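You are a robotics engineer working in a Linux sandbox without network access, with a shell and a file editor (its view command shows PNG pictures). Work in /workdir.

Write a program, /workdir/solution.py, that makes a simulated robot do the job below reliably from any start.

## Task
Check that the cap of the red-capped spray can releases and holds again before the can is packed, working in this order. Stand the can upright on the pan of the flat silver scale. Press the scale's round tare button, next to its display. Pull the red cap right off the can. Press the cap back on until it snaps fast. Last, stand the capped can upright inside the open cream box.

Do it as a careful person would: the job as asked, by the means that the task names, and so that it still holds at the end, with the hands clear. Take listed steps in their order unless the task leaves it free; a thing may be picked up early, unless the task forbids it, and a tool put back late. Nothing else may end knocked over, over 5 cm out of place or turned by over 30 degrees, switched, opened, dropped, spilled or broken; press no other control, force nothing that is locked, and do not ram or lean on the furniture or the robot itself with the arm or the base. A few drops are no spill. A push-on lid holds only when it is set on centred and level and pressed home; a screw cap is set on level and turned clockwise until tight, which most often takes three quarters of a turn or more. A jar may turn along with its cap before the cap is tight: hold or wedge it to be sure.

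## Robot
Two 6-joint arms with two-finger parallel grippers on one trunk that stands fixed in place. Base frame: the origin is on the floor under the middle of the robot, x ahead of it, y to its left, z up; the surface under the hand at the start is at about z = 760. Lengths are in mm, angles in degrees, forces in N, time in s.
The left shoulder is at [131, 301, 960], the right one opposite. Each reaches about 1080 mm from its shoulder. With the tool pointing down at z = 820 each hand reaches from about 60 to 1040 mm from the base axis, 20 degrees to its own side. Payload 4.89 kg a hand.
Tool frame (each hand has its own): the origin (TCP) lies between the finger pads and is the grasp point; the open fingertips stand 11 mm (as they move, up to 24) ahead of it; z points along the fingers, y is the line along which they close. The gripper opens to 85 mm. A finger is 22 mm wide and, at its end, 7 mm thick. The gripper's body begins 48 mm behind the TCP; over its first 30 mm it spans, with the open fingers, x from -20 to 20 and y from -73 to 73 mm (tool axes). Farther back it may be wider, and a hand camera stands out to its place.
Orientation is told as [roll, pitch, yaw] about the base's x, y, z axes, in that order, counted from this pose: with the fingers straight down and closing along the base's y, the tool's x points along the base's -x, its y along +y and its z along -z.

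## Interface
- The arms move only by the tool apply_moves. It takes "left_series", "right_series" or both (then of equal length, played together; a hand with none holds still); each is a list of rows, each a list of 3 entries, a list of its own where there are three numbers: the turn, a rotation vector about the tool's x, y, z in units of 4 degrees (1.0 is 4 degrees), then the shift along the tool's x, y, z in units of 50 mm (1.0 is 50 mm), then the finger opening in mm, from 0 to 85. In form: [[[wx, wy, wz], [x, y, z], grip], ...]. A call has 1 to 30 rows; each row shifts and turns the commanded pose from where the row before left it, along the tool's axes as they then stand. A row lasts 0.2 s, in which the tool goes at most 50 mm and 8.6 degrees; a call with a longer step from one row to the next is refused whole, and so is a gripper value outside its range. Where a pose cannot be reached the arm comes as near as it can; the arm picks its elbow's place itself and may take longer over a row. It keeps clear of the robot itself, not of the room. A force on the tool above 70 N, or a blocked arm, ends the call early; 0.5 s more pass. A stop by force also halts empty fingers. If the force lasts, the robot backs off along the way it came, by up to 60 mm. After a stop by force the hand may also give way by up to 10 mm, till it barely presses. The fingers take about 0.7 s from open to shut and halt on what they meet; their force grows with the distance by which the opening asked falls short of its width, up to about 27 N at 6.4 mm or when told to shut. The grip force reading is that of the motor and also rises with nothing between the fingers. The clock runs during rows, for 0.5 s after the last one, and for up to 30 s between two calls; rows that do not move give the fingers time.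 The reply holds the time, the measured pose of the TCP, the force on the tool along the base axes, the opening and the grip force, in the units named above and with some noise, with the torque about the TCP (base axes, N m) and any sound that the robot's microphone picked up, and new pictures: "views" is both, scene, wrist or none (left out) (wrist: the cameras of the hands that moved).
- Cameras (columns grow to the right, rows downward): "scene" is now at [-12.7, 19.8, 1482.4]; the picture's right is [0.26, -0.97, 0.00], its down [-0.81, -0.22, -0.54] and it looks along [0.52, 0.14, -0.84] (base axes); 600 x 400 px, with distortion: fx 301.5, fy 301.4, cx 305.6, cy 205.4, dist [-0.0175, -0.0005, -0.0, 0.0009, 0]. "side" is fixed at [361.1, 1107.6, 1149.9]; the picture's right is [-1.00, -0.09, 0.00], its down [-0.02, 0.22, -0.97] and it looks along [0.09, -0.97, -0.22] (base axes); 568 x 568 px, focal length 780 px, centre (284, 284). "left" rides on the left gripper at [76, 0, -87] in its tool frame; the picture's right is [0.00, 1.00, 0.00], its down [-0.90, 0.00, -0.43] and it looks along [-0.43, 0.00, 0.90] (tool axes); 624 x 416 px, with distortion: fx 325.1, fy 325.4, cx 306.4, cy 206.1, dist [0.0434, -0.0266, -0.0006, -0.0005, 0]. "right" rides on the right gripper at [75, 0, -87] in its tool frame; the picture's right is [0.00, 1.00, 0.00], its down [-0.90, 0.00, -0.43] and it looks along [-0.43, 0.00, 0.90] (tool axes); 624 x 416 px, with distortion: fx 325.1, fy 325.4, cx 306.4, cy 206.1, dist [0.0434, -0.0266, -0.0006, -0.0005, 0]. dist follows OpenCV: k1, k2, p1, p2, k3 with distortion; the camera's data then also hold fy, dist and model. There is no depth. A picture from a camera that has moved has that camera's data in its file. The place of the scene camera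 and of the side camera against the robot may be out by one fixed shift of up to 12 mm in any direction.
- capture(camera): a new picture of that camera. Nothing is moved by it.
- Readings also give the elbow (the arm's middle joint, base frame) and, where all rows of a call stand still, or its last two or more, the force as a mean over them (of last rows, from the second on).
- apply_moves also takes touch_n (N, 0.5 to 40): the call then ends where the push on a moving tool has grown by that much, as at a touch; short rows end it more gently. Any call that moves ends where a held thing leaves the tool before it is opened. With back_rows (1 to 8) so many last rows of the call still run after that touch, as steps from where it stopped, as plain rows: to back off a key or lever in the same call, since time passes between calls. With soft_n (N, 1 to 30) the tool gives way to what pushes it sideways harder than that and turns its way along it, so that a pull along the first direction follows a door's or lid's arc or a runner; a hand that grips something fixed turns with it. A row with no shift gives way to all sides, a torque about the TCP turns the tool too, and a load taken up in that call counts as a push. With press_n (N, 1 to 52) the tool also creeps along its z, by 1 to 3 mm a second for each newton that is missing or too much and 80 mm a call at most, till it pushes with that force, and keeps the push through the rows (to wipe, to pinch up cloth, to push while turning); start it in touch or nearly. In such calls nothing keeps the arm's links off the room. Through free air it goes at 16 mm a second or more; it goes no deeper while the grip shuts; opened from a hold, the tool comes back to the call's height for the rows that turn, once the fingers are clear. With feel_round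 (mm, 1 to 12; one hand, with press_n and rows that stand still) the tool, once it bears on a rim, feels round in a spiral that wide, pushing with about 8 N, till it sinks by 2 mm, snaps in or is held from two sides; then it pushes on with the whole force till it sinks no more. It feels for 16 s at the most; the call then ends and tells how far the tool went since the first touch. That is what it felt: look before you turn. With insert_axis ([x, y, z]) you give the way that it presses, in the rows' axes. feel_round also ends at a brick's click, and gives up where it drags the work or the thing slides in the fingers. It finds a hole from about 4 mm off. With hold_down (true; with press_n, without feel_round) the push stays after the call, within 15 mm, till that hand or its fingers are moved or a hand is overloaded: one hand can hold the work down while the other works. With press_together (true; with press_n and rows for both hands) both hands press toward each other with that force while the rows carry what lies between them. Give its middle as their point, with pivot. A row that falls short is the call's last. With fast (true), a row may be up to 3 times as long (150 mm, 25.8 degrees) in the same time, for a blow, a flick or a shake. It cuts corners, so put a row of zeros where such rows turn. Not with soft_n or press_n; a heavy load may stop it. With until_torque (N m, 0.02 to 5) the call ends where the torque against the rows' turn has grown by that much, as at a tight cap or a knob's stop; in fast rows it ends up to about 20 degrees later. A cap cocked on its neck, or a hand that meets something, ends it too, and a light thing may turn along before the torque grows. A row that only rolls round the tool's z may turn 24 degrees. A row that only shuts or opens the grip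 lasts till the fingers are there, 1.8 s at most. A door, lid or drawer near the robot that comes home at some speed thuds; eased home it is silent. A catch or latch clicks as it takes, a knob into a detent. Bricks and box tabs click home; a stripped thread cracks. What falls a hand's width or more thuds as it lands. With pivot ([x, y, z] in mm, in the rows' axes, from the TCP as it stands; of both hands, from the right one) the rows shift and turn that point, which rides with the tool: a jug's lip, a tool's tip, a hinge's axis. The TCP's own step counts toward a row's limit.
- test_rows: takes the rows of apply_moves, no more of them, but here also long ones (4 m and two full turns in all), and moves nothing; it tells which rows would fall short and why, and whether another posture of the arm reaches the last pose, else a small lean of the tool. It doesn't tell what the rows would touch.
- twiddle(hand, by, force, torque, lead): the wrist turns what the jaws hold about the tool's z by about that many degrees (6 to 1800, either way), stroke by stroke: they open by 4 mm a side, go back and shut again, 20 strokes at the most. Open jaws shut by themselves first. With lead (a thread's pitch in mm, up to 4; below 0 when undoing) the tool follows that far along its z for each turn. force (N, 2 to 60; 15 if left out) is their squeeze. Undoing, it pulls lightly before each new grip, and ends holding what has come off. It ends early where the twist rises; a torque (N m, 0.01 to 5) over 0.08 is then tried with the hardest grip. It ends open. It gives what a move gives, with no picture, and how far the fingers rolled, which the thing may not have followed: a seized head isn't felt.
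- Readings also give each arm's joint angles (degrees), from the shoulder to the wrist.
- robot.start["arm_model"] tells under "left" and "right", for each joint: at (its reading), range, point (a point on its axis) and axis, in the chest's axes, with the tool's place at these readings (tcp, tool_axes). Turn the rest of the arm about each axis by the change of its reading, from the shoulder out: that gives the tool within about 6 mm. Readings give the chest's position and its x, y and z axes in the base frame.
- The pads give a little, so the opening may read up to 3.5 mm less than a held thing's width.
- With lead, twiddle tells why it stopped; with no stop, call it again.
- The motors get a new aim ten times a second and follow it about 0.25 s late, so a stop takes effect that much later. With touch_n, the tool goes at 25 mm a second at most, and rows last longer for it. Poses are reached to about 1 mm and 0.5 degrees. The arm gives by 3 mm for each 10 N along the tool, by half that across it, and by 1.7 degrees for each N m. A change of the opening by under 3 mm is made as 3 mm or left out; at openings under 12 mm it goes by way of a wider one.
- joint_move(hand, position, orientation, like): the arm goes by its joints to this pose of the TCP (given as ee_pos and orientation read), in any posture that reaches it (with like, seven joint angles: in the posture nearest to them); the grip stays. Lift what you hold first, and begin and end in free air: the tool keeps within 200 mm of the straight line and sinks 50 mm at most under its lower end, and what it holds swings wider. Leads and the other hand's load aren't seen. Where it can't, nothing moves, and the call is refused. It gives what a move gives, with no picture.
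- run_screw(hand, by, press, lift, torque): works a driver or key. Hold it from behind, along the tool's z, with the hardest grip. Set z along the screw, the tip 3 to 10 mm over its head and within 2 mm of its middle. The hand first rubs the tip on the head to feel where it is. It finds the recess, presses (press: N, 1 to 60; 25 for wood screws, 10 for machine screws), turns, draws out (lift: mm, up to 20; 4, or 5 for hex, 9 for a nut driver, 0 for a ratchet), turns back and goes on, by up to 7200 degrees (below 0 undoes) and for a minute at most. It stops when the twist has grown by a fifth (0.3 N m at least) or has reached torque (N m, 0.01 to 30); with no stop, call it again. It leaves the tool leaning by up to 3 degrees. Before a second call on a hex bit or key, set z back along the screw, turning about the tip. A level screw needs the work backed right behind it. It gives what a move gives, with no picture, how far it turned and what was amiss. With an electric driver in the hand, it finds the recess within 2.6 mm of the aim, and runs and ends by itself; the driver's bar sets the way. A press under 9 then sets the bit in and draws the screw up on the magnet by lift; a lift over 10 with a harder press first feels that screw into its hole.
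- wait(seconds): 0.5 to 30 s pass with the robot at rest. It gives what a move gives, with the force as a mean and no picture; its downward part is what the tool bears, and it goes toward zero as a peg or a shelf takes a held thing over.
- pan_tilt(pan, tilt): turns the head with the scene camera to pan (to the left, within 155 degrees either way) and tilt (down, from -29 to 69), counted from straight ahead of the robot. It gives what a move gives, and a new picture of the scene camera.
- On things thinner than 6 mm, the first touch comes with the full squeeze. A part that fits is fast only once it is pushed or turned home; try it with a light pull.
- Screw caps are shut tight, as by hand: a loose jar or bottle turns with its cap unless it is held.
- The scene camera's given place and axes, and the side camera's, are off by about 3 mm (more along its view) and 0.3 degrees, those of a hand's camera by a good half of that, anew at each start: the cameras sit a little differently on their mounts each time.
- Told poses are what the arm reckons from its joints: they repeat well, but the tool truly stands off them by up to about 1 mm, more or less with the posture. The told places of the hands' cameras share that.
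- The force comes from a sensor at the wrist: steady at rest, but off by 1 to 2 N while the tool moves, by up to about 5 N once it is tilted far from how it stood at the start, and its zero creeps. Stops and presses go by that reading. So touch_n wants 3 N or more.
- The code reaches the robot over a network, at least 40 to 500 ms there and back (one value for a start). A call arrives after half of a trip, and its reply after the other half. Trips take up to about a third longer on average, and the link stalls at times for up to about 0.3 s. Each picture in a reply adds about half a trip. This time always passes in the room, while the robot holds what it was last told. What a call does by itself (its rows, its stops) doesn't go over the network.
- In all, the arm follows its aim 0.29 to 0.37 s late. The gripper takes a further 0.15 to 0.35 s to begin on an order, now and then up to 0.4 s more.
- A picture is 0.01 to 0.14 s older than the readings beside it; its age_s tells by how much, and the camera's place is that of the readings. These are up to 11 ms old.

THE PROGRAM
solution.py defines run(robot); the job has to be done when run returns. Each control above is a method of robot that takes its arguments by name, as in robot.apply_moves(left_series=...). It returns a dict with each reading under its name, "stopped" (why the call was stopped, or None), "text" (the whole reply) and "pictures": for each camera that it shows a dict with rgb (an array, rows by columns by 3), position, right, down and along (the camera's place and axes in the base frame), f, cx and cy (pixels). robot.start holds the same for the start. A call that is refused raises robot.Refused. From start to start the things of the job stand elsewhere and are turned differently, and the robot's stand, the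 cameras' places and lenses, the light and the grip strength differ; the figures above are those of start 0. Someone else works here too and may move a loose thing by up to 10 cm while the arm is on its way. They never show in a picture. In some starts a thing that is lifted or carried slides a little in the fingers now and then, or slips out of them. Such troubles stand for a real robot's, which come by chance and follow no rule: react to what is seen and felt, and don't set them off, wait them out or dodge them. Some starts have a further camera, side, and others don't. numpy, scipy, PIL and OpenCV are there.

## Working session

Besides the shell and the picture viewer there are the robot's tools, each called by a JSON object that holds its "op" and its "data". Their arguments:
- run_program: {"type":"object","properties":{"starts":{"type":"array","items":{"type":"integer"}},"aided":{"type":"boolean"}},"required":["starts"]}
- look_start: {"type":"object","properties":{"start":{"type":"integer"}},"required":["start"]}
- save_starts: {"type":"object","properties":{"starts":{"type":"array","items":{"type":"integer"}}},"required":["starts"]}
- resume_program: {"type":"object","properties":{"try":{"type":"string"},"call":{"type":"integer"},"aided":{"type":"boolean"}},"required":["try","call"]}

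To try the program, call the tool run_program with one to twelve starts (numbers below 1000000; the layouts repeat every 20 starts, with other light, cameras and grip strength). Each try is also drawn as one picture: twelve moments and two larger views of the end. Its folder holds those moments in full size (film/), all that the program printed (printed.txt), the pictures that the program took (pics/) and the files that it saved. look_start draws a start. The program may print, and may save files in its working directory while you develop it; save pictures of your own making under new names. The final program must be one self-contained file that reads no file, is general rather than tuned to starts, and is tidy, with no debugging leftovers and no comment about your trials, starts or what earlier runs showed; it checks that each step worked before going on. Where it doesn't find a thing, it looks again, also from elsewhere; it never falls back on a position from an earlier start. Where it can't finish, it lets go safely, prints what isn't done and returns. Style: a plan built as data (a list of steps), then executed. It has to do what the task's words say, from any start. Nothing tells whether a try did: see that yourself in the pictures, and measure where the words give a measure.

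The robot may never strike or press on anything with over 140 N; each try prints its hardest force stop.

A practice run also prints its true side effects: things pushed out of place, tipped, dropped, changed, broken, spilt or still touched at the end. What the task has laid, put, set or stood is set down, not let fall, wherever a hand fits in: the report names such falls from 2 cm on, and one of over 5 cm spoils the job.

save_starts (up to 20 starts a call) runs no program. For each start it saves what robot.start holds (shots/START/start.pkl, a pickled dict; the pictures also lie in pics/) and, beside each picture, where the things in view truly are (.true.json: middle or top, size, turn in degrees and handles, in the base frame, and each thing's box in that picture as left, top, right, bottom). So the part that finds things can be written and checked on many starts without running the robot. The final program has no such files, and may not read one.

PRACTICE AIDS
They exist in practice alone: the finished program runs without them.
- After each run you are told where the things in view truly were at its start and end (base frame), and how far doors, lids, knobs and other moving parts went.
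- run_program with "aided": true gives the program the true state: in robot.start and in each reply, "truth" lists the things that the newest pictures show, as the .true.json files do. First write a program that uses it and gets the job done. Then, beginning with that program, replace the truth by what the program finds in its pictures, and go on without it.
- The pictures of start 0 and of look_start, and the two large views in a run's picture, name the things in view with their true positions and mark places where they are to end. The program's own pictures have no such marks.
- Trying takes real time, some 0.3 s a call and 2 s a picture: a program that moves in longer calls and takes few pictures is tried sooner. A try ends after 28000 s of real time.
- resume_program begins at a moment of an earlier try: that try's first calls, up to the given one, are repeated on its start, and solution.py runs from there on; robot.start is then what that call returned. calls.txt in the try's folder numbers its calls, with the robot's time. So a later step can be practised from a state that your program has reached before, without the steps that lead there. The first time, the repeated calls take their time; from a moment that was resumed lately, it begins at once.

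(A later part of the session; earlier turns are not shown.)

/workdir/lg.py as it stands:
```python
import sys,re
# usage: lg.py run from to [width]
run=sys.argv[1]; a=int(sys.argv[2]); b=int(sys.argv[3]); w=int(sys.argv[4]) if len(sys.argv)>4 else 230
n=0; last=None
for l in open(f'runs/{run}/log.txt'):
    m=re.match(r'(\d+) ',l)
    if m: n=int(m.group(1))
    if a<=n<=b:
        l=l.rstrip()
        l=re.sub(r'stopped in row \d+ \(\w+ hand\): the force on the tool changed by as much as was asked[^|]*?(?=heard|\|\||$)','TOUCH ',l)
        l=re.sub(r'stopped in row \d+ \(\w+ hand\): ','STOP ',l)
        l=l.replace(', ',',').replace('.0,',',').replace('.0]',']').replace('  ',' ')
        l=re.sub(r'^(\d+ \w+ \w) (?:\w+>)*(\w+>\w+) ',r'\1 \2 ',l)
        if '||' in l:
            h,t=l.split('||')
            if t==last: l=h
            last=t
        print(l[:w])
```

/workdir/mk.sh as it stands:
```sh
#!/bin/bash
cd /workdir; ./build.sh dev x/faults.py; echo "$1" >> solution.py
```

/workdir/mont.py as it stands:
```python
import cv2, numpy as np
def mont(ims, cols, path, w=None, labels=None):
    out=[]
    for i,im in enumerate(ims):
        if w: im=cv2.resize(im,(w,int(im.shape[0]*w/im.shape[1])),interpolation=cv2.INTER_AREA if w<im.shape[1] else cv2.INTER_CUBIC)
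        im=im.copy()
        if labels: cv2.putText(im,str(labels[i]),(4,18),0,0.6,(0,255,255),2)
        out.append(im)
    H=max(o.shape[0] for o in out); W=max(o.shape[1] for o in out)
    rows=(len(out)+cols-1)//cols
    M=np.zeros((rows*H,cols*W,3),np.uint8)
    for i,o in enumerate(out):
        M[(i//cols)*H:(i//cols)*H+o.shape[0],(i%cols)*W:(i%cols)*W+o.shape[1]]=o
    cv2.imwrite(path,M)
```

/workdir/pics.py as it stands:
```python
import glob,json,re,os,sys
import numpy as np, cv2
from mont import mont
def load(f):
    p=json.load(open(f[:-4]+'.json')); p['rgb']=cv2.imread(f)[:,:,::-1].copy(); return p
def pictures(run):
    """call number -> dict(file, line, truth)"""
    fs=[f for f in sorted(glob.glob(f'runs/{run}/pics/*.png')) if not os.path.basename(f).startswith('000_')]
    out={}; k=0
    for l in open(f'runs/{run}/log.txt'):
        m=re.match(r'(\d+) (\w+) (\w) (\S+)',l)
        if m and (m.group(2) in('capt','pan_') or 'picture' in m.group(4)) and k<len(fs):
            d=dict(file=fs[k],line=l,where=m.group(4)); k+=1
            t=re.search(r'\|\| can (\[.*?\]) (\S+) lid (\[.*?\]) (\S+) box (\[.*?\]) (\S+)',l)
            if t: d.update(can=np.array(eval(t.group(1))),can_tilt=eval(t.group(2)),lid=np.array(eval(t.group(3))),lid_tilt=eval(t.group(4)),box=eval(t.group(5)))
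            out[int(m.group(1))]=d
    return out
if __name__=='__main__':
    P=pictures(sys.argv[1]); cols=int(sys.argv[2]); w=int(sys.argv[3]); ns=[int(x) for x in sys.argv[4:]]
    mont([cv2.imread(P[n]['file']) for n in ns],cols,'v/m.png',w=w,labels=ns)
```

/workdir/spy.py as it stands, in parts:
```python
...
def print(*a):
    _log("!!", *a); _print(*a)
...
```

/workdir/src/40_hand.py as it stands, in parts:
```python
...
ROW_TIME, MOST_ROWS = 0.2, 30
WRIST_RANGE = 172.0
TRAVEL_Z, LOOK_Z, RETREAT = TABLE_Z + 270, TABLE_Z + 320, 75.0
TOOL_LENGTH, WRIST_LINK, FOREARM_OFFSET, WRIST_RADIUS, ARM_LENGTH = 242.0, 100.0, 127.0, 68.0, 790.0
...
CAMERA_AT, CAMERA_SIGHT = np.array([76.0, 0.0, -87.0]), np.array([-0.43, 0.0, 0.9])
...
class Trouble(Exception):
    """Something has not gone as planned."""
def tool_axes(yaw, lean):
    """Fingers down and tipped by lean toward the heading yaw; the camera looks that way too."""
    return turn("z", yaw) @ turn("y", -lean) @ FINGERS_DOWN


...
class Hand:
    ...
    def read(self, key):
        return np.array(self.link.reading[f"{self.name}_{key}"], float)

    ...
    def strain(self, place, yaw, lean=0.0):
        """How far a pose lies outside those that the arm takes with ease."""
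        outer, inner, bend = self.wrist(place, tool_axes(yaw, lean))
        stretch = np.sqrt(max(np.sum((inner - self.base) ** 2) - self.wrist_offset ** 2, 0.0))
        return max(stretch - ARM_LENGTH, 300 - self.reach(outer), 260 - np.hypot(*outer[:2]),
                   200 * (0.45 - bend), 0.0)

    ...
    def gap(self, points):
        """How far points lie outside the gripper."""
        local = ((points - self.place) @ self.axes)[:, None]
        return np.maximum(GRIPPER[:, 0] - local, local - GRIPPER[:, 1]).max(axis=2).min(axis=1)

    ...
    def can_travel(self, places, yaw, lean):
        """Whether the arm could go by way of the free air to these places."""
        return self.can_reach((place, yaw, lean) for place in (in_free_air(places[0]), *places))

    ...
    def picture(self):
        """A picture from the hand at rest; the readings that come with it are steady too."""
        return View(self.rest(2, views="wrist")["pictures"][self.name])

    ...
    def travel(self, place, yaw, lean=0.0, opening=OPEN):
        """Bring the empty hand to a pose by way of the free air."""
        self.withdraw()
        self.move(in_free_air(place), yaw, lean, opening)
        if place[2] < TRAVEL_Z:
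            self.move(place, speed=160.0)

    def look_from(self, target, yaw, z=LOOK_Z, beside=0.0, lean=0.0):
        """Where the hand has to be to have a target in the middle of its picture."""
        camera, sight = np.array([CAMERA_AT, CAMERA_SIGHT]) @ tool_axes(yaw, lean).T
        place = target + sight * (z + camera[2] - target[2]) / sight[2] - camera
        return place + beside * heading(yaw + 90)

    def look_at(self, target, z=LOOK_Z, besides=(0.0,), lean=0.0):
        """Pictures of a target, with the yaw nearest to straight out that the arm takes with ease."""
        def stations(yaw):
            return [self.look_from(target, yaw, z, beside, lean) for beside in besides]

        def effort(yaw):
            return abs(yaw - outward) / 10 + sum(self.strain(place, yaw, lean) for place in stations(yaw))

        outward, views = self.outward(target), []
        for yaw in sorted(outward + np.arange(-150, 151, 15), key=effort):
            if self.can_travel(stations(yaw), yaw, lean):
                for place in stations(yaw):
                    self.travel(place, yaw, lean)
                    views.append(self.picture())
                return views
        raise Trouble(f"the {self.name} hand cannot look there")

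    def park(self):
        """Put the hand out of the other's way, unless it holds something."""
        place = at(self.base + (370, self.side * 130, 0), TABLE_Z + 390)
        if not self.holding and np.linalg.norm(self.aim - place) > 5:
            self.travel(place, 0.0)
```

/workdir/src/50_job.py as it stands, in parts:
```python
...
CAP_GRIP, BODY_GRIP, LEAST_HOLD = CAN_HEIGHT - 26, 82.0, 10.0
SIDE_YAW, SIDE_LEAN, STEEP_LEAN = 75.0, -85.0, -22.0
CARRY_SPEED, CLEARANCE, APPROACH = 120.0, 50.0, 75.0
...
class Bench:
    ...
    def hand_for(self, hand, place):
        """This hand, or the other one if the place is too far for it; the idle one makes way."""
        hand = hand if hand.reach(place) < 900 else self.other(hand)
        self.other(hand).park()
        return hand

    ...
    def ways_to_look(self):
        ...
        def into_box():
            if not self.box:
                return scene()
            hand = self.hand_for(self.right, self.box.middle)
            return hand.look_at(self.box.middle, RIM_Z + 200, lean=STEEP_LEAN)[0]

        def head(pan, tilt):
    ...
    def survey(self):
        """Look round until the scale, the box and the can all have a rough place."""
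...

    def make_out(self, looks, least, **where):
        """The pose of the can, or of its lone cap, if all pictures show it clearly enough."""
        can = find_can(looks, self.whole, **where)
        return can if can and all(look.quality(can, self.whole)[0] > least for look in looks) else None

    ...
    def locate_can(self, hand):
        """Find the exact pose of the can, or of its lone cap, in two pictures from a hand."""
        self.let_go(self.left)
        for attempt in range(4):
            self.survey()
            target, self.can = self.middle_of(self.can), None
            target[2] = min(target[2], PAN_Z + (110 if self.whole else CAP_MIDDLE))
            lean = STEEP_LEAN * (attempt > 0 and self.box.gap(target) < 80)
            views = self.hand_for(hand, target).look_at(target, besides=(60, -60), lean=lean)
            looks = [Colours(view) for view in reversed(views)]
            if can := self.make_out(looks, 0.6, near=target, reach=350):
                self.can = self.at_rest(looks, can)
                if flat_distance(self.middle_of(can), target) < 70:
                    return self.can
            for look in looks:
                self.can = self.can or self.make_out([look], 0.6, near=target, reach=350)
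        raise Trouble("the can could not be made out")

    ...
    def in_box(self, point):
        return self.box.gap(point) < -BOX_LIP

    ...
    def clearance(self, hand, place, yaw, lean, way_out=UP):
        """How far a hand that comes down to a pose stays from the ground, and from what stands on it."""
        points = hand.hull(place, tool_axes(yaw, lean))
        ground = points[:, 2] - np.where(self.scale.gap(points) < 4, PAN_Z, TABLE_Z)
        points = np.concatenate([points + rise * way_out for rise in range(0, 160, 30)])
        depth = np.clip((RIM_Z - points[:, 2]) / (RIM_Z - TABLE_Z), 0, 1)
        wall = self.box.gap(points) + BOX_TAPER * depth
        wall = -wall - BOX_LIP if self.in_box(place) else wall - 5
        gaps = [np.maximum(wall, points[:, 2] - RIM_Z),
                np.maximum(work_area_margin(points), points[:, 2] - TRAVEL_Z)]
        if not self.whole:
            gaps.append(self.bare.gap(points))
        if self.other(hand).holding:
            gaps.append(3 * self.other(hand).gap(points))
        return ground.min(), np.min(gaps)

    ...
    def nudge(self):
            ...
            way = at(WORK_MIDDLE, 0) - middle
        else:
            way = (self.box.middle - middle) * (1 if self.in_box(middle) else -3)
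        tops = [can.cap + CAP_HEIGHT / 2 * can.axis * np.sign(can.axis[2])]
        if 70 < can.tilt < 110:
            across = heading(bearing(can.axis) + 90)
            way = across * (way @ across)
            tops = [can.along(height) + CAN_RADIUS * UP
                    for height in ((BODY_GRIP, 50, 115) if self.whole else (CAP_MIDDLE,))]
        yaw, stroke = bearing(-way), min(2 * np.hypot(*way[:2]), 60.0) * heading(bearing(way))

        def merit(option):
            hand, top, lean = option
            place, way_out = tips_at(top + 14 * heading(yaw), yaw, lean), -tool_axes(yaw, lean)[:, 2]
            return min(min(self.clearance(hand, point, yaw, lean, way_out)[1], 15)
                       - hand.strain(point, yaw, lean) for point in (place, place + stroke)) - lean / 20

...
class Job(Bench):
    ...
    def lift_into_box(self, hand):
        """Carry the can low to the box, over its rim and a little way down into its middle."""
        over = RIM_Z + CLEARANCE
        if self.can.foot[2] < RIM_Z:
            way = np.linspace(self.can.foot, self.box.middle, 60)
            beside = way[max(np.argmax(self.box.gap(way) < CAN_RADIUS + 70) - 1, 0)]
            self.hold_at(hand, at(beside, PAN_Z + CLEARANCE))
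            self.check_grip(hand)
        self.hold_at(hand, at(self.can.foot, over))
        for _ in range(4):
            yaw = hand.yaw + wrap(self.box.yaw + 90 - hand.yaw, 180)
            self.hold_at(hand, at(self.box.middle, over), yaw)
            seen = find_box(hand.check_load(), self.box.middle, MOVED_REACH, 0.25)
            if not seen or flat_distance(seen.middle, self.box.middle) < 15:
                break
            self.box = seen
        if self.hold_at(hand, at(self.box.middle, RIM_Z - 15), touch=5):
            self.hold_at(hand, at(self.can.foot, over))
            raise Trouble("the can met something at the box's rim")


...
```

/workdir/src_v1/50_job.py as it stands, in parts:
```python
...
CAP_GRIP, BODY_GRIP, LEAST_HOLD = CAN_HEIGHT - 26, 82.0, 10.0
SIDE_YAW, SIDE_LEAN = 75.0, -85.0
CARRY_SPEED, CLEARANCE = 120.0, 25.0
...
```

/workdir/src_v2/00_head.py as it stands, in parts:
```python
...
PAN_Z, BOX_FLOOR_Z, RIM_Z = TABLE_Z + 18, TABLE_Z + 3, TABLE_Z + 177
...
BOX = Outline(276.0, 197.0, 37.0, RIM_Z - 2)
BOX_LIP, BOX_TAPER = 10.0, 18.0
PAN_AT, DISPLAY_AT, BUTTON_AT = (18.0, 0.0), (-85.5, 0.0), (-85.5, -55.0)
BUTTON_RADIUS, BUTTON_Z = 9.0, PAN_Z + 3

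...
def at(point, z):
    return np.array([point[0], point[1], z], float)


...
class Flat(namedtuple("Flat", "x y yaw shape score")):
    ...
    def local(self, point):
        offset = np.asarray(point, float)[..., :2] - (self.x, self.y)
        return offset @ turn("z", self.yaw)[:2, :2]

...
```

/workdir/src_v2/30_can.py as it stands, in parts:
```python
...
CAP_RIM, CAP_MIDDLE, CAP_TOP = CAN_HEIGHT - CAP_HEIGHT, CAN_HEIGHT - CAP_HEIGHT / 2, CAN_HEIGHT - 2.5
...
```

```bash
cd /workdir; grep '!!' runs/021_start{2,9}/log.txt; python3 lg.py 021_start13 34 76 200 | grep -v -E 'test . |>picture|park>' | cut -c1-170; python3 -c "
from pics import *
print(list(pictures('021_start13')))"
```

```text
runs/021_start2/log.txt:!! no wall fault
runs/021_start2/log.txt:!! Done: the capped can stands in the box.
runs/021_start9/log.txt:!! no wall fault
runs/021_start9/log.txt:!! Done: the capped can stands in the box.
   = find_can Can[420.1,-163.7,794.3] ax[0.69,0.72,0.06] [[0.88,0.95],[0.91,0.95]]
   = refine_can xy Can[420.1,-164.3,793] ax[0.69,0.72,0] [[0.86,0.92],[0.83,0.92]]
35 appl r pack>travel t64 [325.9,-164.4,1030.1] [0.1,-20.1,-48.8] F [-1.2,0.5,-0.2] g 0.0 26.1 
36 appl r pack>travel t66 [326.4,-165.5,811.9] [0.1,-20.1,-48.9] F [-0.6,0.8,0.2] g 0.0 25.7 
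37 appl r pack t68 [397.2,-244.8,812] [0.1,-19.7,-48.3] F [-2.8,2.6,1.6] g 0.0 22.3 || can [432,-281,793] 90 lid [486,-233,793] 90 box [513,-412] -48.0
38 appl r pack t69 [377.3,-222.4,841.3] [-0.1,-20.4,-48.6] F [-1.4,0.7,-0.2] g 0.0 25.6 
39 appl r pack>withdraw t71 [378.7,-223.5,1030.6] [0,-19.7,-48.5] F [-1.1,0.3,-0.2] g 0.0 25.9 
!! stand the can in the box: rolled on purpose
40 wait r regroup t74 [378.9,-223.5,1030.5] [-0.1,-19.8,-48.5] F [-1.2,0.2,-0.1] g 0.0 25.7 
42 appl r look_at>travel t76 [418.9,-415,1196.3] [0.4,-0.2,0.7] F [0.1,-0.2,-0.8] g 85.1 0.1 
   = find_box Flat(511.9,-414.7,131.7 s0.94)
45 appl r look_at>travel t80 [333.8,-103,1079.6] [-0.2,-0.2,-41.5] F [-0.2,-0.2,-0.1] g 85.1 0.1 
47 appl r look_at>travel t82 [253.5,-191.6,1079.7] [0,-0.1,-42] F [0.1,-0.3,0.1] g 85.1 0.0 
   = find_can Can[488.2,-234.8,791.1] ax[0.74,0.67,0.02] [[0.85,0.94],[0.89,0.95]]
   = refine_can xy Can[486.9,-234.5,793] ax[0.74,0.67,0] [[0.85,0.93],[0.87,0.94]]
50 appl r look_at>travel t89 [427,-221.1,1080.2] [0.2,21.8,20.2] F [0.5,-1.1,-0.1] g 85.1 0.0 
52 appl r look_at>travel t91 [468.1,-334.1,1080.4] [-0.1,22,20.4] F [0.6,-0.9,0.2] g 85.1 0.0 
   = find_can Can[485.4,-233.5,793.2] ax[0.74,0.67,0.04] [[0.43,0.47],[0.88,0.79]]
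   = find_can Can[501,-186.3,665.2] ax[-0.52,0.78,-0.36] [[0.7,0.49]]
55 appl r look_at>travel t97 [522.8,-182.2,1079.9] [-0.1,21.9,20.6] F [0.9,-1.1,0.2] g 85.1 0.0 
57 appl r look_at>travel t100 [565.3,-296.5,1080] [0.2,22,20.5] F [1.3,-1.4,-0.2] g 85.1 0.0 
   = find_can Can[485.2,-233.5,796] ax[0.74,0.67,0.01] [[0.61,0.47],[0.88,0.68]]
   = refine_can xy Can[484.8,-233.3,793] ax[0.74,0.67,0] [[0.59,0.47],[0.82,0.69]]
60 appl r look_at>travel t105 [424.4,-220,1079.6] [-0.2,22,20.4] F [0.7,-1.1,-0.3] g 85.1 0.0 
62 appl r look_at>travel t107 [465.4,-333,1080.1] [0.1,22.1,20.4] F [0.8,-1.2,0.1] g 85.1 0.1 
   = find_can Can[485.3,-233.4,793.3] ax[0.75,0.66,0.04] [[0.44,0.47],[0.88,0.8]]
   = find_can Can[500,-191,677.3] ax[-0.38,0.87,-0.32] [[0.69,0.49]]
!! stand the can in the box: the can could not be made out
64 wait r regroup t114 [465.4,-332.6,1080] [0,22.1,20.4] F [0.5,-1.1,0.4] g 85.1 0.0 
66 appl r look_at>travel t116 [420.9,-415.7,1197.1] [0.4,-0.1,0.5] F [-0.2,0.2,0] g 85.1 0.1 
   = find_box Flat(512.1,-414.7,131.7 s0.97)
69 appl r look_at>travel t120 [368.1,-246.1,1079.6] [-0.1,0.1,19.7] F [0.1,-0.6,0.1] g 85.1 0.0 
71 appl r look_at>travel t122 [408.6,-358.6,1079.8] [0.2,0,19.7] F [0.2,-0.2,-0.2] g 85.1 0.1 
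   = find_can Can[484.5,-234.3,791.6] ax[0.74,0.67,-0.04] [[0.52,0.77],[0.85,0.94]]
   = find_can Can[407,-299.4,750] ax[-0.66,0.22,-0.72] [[0.56,0.44]]
   = find_can Can[488.7,-233.2,787.2] ax[0.74,0.67,0.04] [[0.86,0.97]]
74 appl r look_at>travel t130 [427.5,-219.5,1079.5] [-0.5,22,20.2] F [1,-1.4,0] g 85.1 0.0 
76 appl r look_at>travel t132 [469.3,-333,1079.8] [0.4,21.7,20.4] F [0.5,-0.7,0] g 85.1 0.1 
[1, 5, 8, 10, 15, 17, 19, 21, 32, 34, 43, 46, 48, 51, 53, 56, 58, 61, 63, 67, 70, 72, 75, 77, 80, 82, 85, 87, 91, 94, 96, 99, 101, 104, 106, 109, 111]
```

```bash
cd /workdir && python3 pics.py 021_start13 3 460 46 48 51 53 70 72
```

```text
(no output)
```

View /workdir/v/m.png

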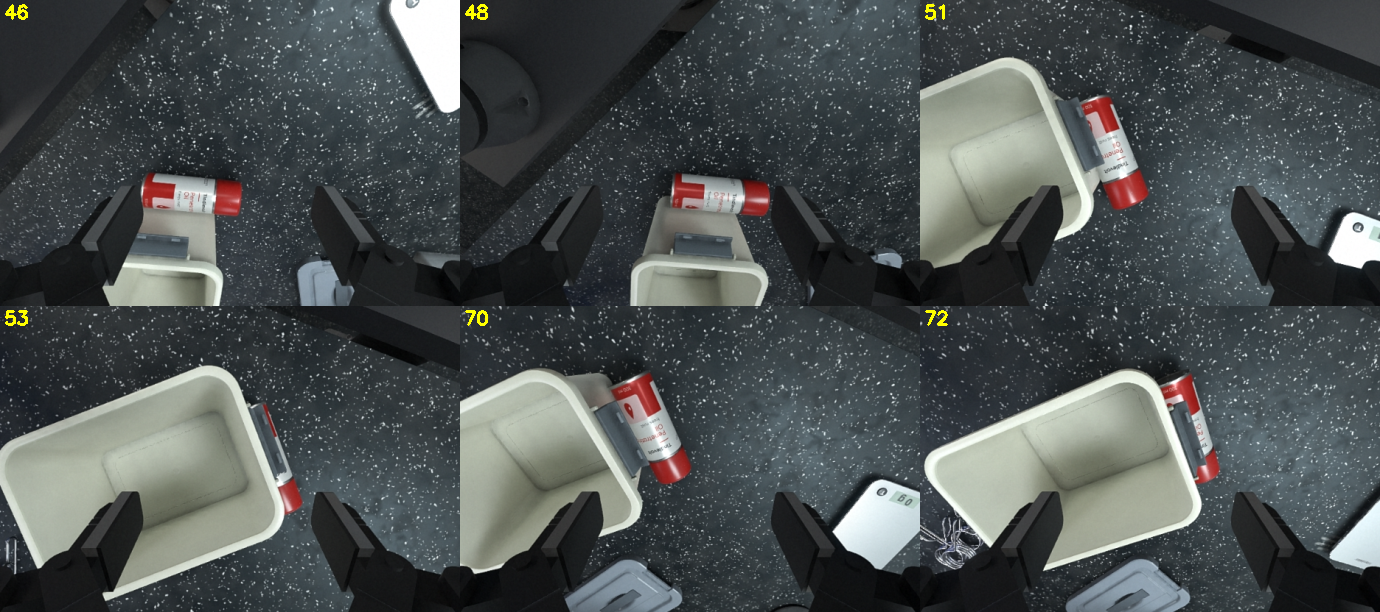

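```bash
cd /workdir && python3 - <<'E'
def between(a,b,new):
    global s
    i=s.index(a); j=s.index(b,i); s=s[:i]+new+s[j:]
def sub(a,b):
    global s
    assert s.count(a)==1,(a,s.count(a)); s=s.replace(a,b)
p='src/40_hand.py'; s=open(p).read()
between('    def look_at(self','    def park(self','''    def look_at(self, target, z=LOOK_Z, besides=(0.0,), hidden=lambda camera: 0.0):
        """Pictures of a target, from poses that are easy for the arm and where little hides it."""
        def stations(yaw, lean):
            return [self.look_from(target, yaw, z, beside, lean) for beside in besides]

        def effort(option):
            yaw, lean = option
            return abs(yaw - outward) / 10 + abs(lean) + sum(
                self.strain(place, yaw, lean) + hidden(place + tool_axes(yaw, lean) @ CAMERA_AT)
                for place in stations(yaw, lean))

        outward, views = self.outward(target), []
        for yaw, lean in sorted(product(outward + np.arange(-150, 151, 15), LOOK_LEANS), key=effort):
            if self.can_travel(stations(yaw, lean), yaw, lean):
                for place in stations(yaw, lean):
                    self.travel(place, yaw, lean)
                    views.append(self.picture())
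                return views
        raise Trouble(f"the {self.name} hand cannot look there")

''')
sub("WRIST_RANGE = 172.0\n","WRIST_RANGE, LOOK_LEANS = 172.0, (0.0, -22.0)\n")
open(p,'w').write(s)
p='src/50_job.py'; s=open(p).read()
sub("SIDE_YAW, SIDE_LEAN, STEEP_LEAN = 75.0, -85.0, -22.0","SIDE_YAW, SIDE_LEAN = 75.0, -85.0")
sub('''            hand = self.hand_for(self.right, self.box.middle)
            return hand.look_at(self.box.middle, RIM_Z + 200, lean=STEEP_LEAN)[0]
''','''            floor = at(self.box.middle, BOX_FLOOR_Z)
            hand = self.hand_for(self.right, floor)
            return hand.look_at(floor, RIM_Z + 200, hidden=partial(self.hidden, floor))[0]
''')
sub('''        for attempt in range(4):
            self.survey()''','''        for _ in range(4):
            self.survey()''')
sub('''            lean = STEEP_LEAN * (attempt > 0 and self.box.gap(target) < 80)
            views = self.hand_for(hand, target).look_at(target, besides=(60, -60), lean=lean)
''','''            views = self.hand_for(hand, target).look_at(target, LOOK_Z, (60, -60), partial(self.hidden, target))
''')
sub('''    def make_out(self''','''    def hidden(self, target, camera):
        """How far the box's rim reaches into a camera's sight of a thing at the target."""
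        crossing = target + (camera - target) * (RIM_Z - target[2]) / (camera[2] - target[2])
        return 2 * max(70 - self.box.gap(crossing) * (-1 if self.in_box(target) else 1), 0.0)

    def make_out(self''')
sub('''        wall = -wall - BOX_LIP if self.in_box(place) else wall - 5
''','''        latch = np.maximum((np.abs(self.box.local(points)) - LATCH_REACH).max(axis=1), LATCH_Z - points[:, 2])
        wall = -wall - BOX_LIP if self.in_box(place) else np.minimum(wall - 5, latch)
''')
sub("for height in ((BODY_GRIP, 50, 115) if self.whole else (CAP_MIDDLE,))]","for height in ((BODY_GRIP, 50, 115, 20, CAP_MIDDLE) if self.whole else (CAP_MIDDLE,))]")
open(p,'w').write(s)
p='src/00_head.py'; s=open(p).read()
sub("BOX_LIP, BOX_TAPER = 10.0, 18.0\n","BOX_LIP, BOX_TAPER = 10.0, 18.0\nLATCH_REACH, LATCH_Z = (158.0, 45.0), RIM_Z - 55\n")
open(p,'w').write(s)
E
grep -h -i latch shots/13/pics/*.true.json | head -c 0; python3 - <<'E'
import json,glob
d=json.load(open(glob.glob('/workdir/shots/9/pics/*scene*.true.json')[0])); d=d['things'] if isinstance(d,dict) else d
for x in d:
    if 'latch' in x['name'] or x['name']=='A-marked box': print({k:v for k,v in x.items() if k!='box'})
E
./mk.sh 'FAULTS=(); PLAN=PACK_ONLY'
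```

```text
{'name': 'A-marked box', 'top': [545.0, -404.0, 763.0], 'size': [217.0, 142.0], 'yaw': -90.0}
{'name': 'A-marked box front latch', 'centre': [544.0, -263.0, 911.0], 'handles': [[544.0, -264.0, 901.0]], 'moves': 'turns', 'axis': [-1.0, -0.01, 0.0], 'pivot': [544.0, -266.0, 922.0], 'now': 165.0, 'shut_open': [0.0, 165.0]}
{'name': 'grey latch tongue', 'centre': [544.0, -254.0, 904.0], 'moves': 'turns', 'axis': [-1.0, -0.01, 0.0], 'pivot': [544.0, -259.0, 902.0], 'now': 0.0, 'shut_open': [0.0, 20.0]}
{'name': 'A-marked box', 'centre': [545.0, -404.0, 848.0], 'size': [283.0, 196.0, 177.0], 'yaw': -90.0, 'tilt': 0, 'foot_top_z': [760.0, 937.0]}
1608 solution.py
```

{"op": "resume_program", "data": {"try": "runs/021_start13", "call": 40, "aided": true}}

```text
start 13: the program ran to its end; ended at 1101 s after 407 calls; force stops 0; side effects: none; picture: runs/022_start13/film.png
truly, at the start (base frame, mm): penetrating oil can middle [379.0, -183.0, 841.0], turned 157.0 degrees; kitchen scale pan top [518.0, 220.0, 778.0], turned -90.0 degrees; kitchen scale tare button middle [414.0, 165.0, 779.0], slid to -0.0 (shut 0.0, open 2.0); A-marked box top [512.0, -411.0, 763.0], turned -49.0 degrees; A-marked box rear latch middle [605.0, -516.0, 911.0], turned to 165.0 degrees (shut 0.0, open 165.0); grey latch tongue middle [612.0, -524.0, 904.0], turned to 0.0 degrees (shut 0.0, open 20.0); A-marked box front latch middle [419.0, -306.0, 911.0], turned to 165.0 degrees (shut 0.0, open 165.0); grey latch tongue middle [412.0, -298.0, 904.0], turned to 0.0 degrees (shut 0.0, open 20.0); A-marked box middle [512.0, -411.0, 848.0], turned -49.0 degrees; lid middle [379.0, -183.0, 913.0], turned 157.0 degrees; kitchen scale middle [500.0,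 220.0, 769.0], turned -90.0 degrees; collar grip middle [846.0, -512.0, 802.0], turned to -0.0 degrees (shut 0.0, open 40.0); collar grip middle [831.0, -483.0, 775.0], turned to -0.0 degrees (shut 0.0, open 40.0); spring collar middle [826.0, -520.0, 791.0], turned 163.0 degrees; spring collar middle [827.0, -507.0, 771.0], turned -134.0 degrees
truly, at the end (base frame, mm): penetrating oil can middle [515.0, -413.0, 844.0], turned 72.0 degrees; kitchen scale pan top [518.0, 220.0, 778.0], turned -90.0 degrees; kitchen scale tare button middle [414.0, 165.0, 779.0], slid to -0.0 (shut 0.0, open 2.0); lid middle [515.0, -413.0, 916.0], turned 72.0 degrees; A-marked box rear latch middle [613.0, -525.0, 911.0], turned to 165.0 degrees (shut 0.0, open 165.0); grey latch tongue middle [619.0, -532.0, 904.0], turned to 0.0 degrees (shut 0.0, open 20.0); A-marked box front latch middle [434.0, -308.0, 911.0], turned to 165.0 degrees (shut 0.0, open 165.0); A-marked box middle [523.0, -416.0, 848.0], turned -51.0 degrees; grey latch tongue middle [428.0, -300.0, 904.0], turned to 0.0 degrees (shut 0.0, open 20.0)
truly, parts that move: kitchen scale tare button slides from 0 (shut) to 2 (open) mm: -0 at the start, -0 to -0 on the way, -0 at the end; A-marked box rear latch turns from 0 (shut) to 165 (open) degrees: 165 at the start, 165 to 165 on the way, 165 at the end; grey latch tongue turns from 0 (shut) to 20 (open) degrees: 0 at the start, 0 to 0 on the way, 0 at the end; A-marked box front latch turns from 0 (shut) to 165 (open) degrees: 165 at the start, 165 to 165 on the way, 165 at the end; grey latch tongue turns from 0 (shut) to 20 (open) degrees: 0 at the start, 0 to 0 on the way, 0 at the end; collar grip turns from 0 (shut) to 40 (open) degrees: -0 at the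 start, -0 to -0 on the way, -0 at the end; collar grip turns from 0 (shut) to 40 (open) degrees: -0 at the start, -0 to -0 on the way, -0 at the end; grey latch tongue turns from 0 (shut) to 20 (open) degrees: 0 at the start, 0 to 0 on the way, 0 at the end
stand the can in the box: the can could not be stood up
stand the can in the box: the can could not be stood up
stand the can in the box: the can could not be stood up
Done: the capped can stands in the box.
```

```bash
cd /workdir; python3 lg.py 022_start13 0 500 220 | grep -E 'nudge t|nudge>travel.*STOP|!!' | cut -c1-215 | head -44
```

```text
25 appl l make_ready>nudge t127 [478.8,-224.9,854.1] [0,-40.1,-47.7] F [-0.4,-0.9,0.4] g 0.0 24.0 
26 appl l make_ready>nudge t129 [479.1,-225.8,849.4] [0,-40.1,-47.7] F [-0.1,0.1,1.4] g 0.0 22.1 TOUCH 
27 appl l make_ready>nudge t134 [438.7,-181.7,846.2] [0.2,-39.7,-47.8] F [-0.6,-0.2,0.1] g 0.0 23.4 || can [432,-281,793] 90 lid [486,-233,793] 90 box [513,-413] -48.0
28 appl l make_ready>nudge t136 [438.8,-180.6,876.8] [0,-40.2,-47.7] F [-0.6,-0.5,0.2] g 0.0 24.3 
29 appl l make_ready>nudge t138 [377.9,-115.2,984.1] [0,-40.2,-47.7] F [0.4,-0.7,-0.1] g 0.0 24.2 
40 appl l make_ready>nudge t167 [478.9,-225.7,854.2] [-0.3,-39.7,-47.3] F [-0.4,-0.3,-0.4] g 0.0 25.6 
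41 appl l make_ready>nudge t169 [479.1,-225.9,849.7] [0.4,-39.8,-47.7] F [-0.3,0.5,2.1] g 0.0 21.9 TOUCH 
42 appl l make_ready>nudge t174 [438.5,-181.6,846.1] [-0.3,-39.7,-47.3] F [-0.4,-0.2,0] g 0.0 25.6 
43 appl l make_ready>nudge t176 [438.8,-181.5,877.1] [-0.3,-39.7,-47.3] F [-0.8,0.1,0.2] g 0.0 25.2 
44 appl l make_ready>nudge t178 [376.7,-114.3,983.6] [0.3,-40.1,-47.7] F [-0.3,0.2,-0.5] g 0.0 25.4 
55 appl l make_ready>nudge t207 [478.9,-225.8,854.4] [-0.1,-40.2,-47.7] F [-0.4,0.3,0.5] g 0.0 17.4 
56 appl l make_ready>nudge t209 [478.7,-225.8,849.8] [0,-40.1,-47.7] F [-0.5,0.4,-0.3] g 0.0 16.9 TOUCH 
57 appl l make_ready>nudge t214 [439,-181.6,845.9] [0.1,-39.8,-47.8] F [-0.1,0.1,0.3] g 0.0 17.3 
58 appl l make_ready>nudge t216 [438.6,-181.1,877.2] [0,-40.3,-47.7] F [-0.5,0.1,0.2] g 0.0 16.9 
59 appl l make_ready>nudge t218 [377.7,-114.6,985.1] [0.1,-40,-47.8] F [-0.6,0.1,0.1] g 0.0 17.6 
70 appl l make_ready>nudge t247 [478.5,-226.2,854.2] [0.1,-39.7,-47.8] F [-0.5,0.1,-0.2] g 0.0 24.5 
71 appl l make_ready>nudge t249 [478.6,-226.2,850.2] [0.1,-39.7,-47.8] F [-0.6,-0.2,1.4] g 0.0 22.5 TOUCH 
72 appl l make_ready>nudge t254 [438.4,-181.7,846] [0.1,-39.7,-47.8] F [-0.7,-0.7,0.4] g 0.0 25.3 || can [430,-279,793] 90 lid [484,-231,793] 90 box [513,-413] -48.0
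73 appl l make_ready>nudge t256 [438.4,-181.6,878] [0.1,-39.7,-47.8] F [-0.3,-0.2,-0.2] g 0.0 25.2 
74 appl l make_ready>nudge t258 [378.3,-113.8,984.8] [-0.5,-39.8,-47.4] F [-0.4,-0.1,0.2] g 0.0 24.8 
85 appl l make_ready>nudge t288 [477.7,-224.3,854.6] [0.3,-40,-48.2] F [-0.6,0.5,0.6] g 0.0 25.9 
86 appl l make_ready>nudge t290 [478,-223.8,849.9] [-0.3,-39.9,-47.7] F [-0.6,0.2,1.3] g 0.0 22.2 TOUCH 
87 appl l make_ready>nudge t295 [437.8,-180.1,846.3] [0.3,-40.1,-48.1] F [-0.4,-0.5,-0.1] g 0.0 25.7 || can [430,-279,793] 90 lid [483,-231,793] 90 box [513,-413] -48.0
88 appl l make_ready>nudge t297 [438.4,-178.9,876.9] [-0.3,-39.9,-47.7] F [-0.3,0,-0.1] g 0.0 25.7 
89 appl l make_ready>nudge t300 [377.1,-112.7,984.8] [0.3,-40.1,-48.1] F [0.1,-0.2,0] g 0.0 25.6 
100 appl l make_ready>nudge t328 [477,-223.8,854.5] [0,-39.9,-47.7] F [-0.3,0.7,0.6] g 0.0 21.6 
101 appl l make_ready>nudge t330 [477,-223.6,850.1] [0,-39.9,-47.7] F [-0.6,0.3,1.5] g 0.0 22.0 TOUCH 
102 appl l make_ready>nudge t335 [436.7,-179.2,846] [0,-40,-47.7] F [0,0,-0.5] g 0.0 21.3 || can [429,-278,793] 90 lid [483,-230,793] 90 box [513,-413] -48.0
103 appl l make_ready>nudge t337 [437.1,-178.7,877.7] [0,-39.9,-47.7] F [-0.3,-0.2,0] g 0.0 21.3 
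104 appl l make_ready>nudge t340 [377.2,-112.8,984.9] [0,-40,-47.7] F [-0.2,0.3,-0.1] g 0.0 21.5 
!! stand the can in the box: the can could not be stood up
119 appl l make_ready>nudge t374 [475.8,-222.5,854.2] [-0.4,-40,-47.6] F [0.2,0.2,0.2] g 0.0 25.6 
120 appl l make_ready>nudge t376 [475.4,-222.9,849.8] [0.2,-39.8,-47.9] F [-0.3,0.1,1.5] g 0.0 22.7 TOUCH 
121 appl l make_ready>nudge t380 [435.8,-177.8,846.3] [0.2,-39.8,-47.9] F [-0.2,-0.3,0.2] g 0.0 25.5 || can [429,-278,793] 90 lid [482,-229,793] 90 box [513,-413] -48.0
122 appl l make_ready>nudge t382 [434.9,-178.3,877.2] [0.2,-39.7,-47.9] F [0.3,-0.6,-0.2] g 0.0 26.2 
123 appl l make_ready>nudge t385 [374.7,-111.9,984.3] [-0.4,-39.8,-47.6] F [-0.3,0.1,-0.3] g 0.0 26.1 
134 appl l make_ready>nudge t414 [476.2,-222.4,854.7] [0.5,-39.8,-48.1] F [-0.3,-0.2,0.5] g 0.0 25.2 
135 appl l make_ready>nudge t415 [476.5,-222.3,850.3] [-0.1,-39.7,-47.7] F [-0.6,-0.2,1.1] g 0.0 21.5 TOUCH 
136 appl l make_ready>nudge t420 [435.9,-178.2,846.4] [-0.1,-39.7,-47.7] F [-0.2,-0.1,0.1] g 0.0 26.0 || can [428,-277,793] 90 lid [482,-229,793] 90 box [513,-413] -48.0
137 appl l make_ready>nudge t422 [436.4,-177.4,877.6] [-0.1,-39.6,-47.7] F [-0.2,0.1,-0.4] g 0.0 25.9 
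138 appl l make_ready>nudge t425 [374.2,-110.2,984.8] [-0.1,-39.9,-47.7] F [-0.4,-0.3,-0.2] g 0.0 25.8 
149 appl l make_ready>nudge t454 [474.2,-222.4,854.2] [0,-40,-48] F [-0.2,0.3,-0.2] g 0.0 19.5 
150 appl l make_ready>nudge t456 [475.6,-222.4,849.9] [0,-40,-48] F [-0.5,-0.4,1] g 0.0 22.1 TOUCH 
151 appl l make_ready>nudge t460 [435.5,-178.1,846.2] [0,-40,-48] F [0,-0.1,-0.1] g 0.0 18.7 
```

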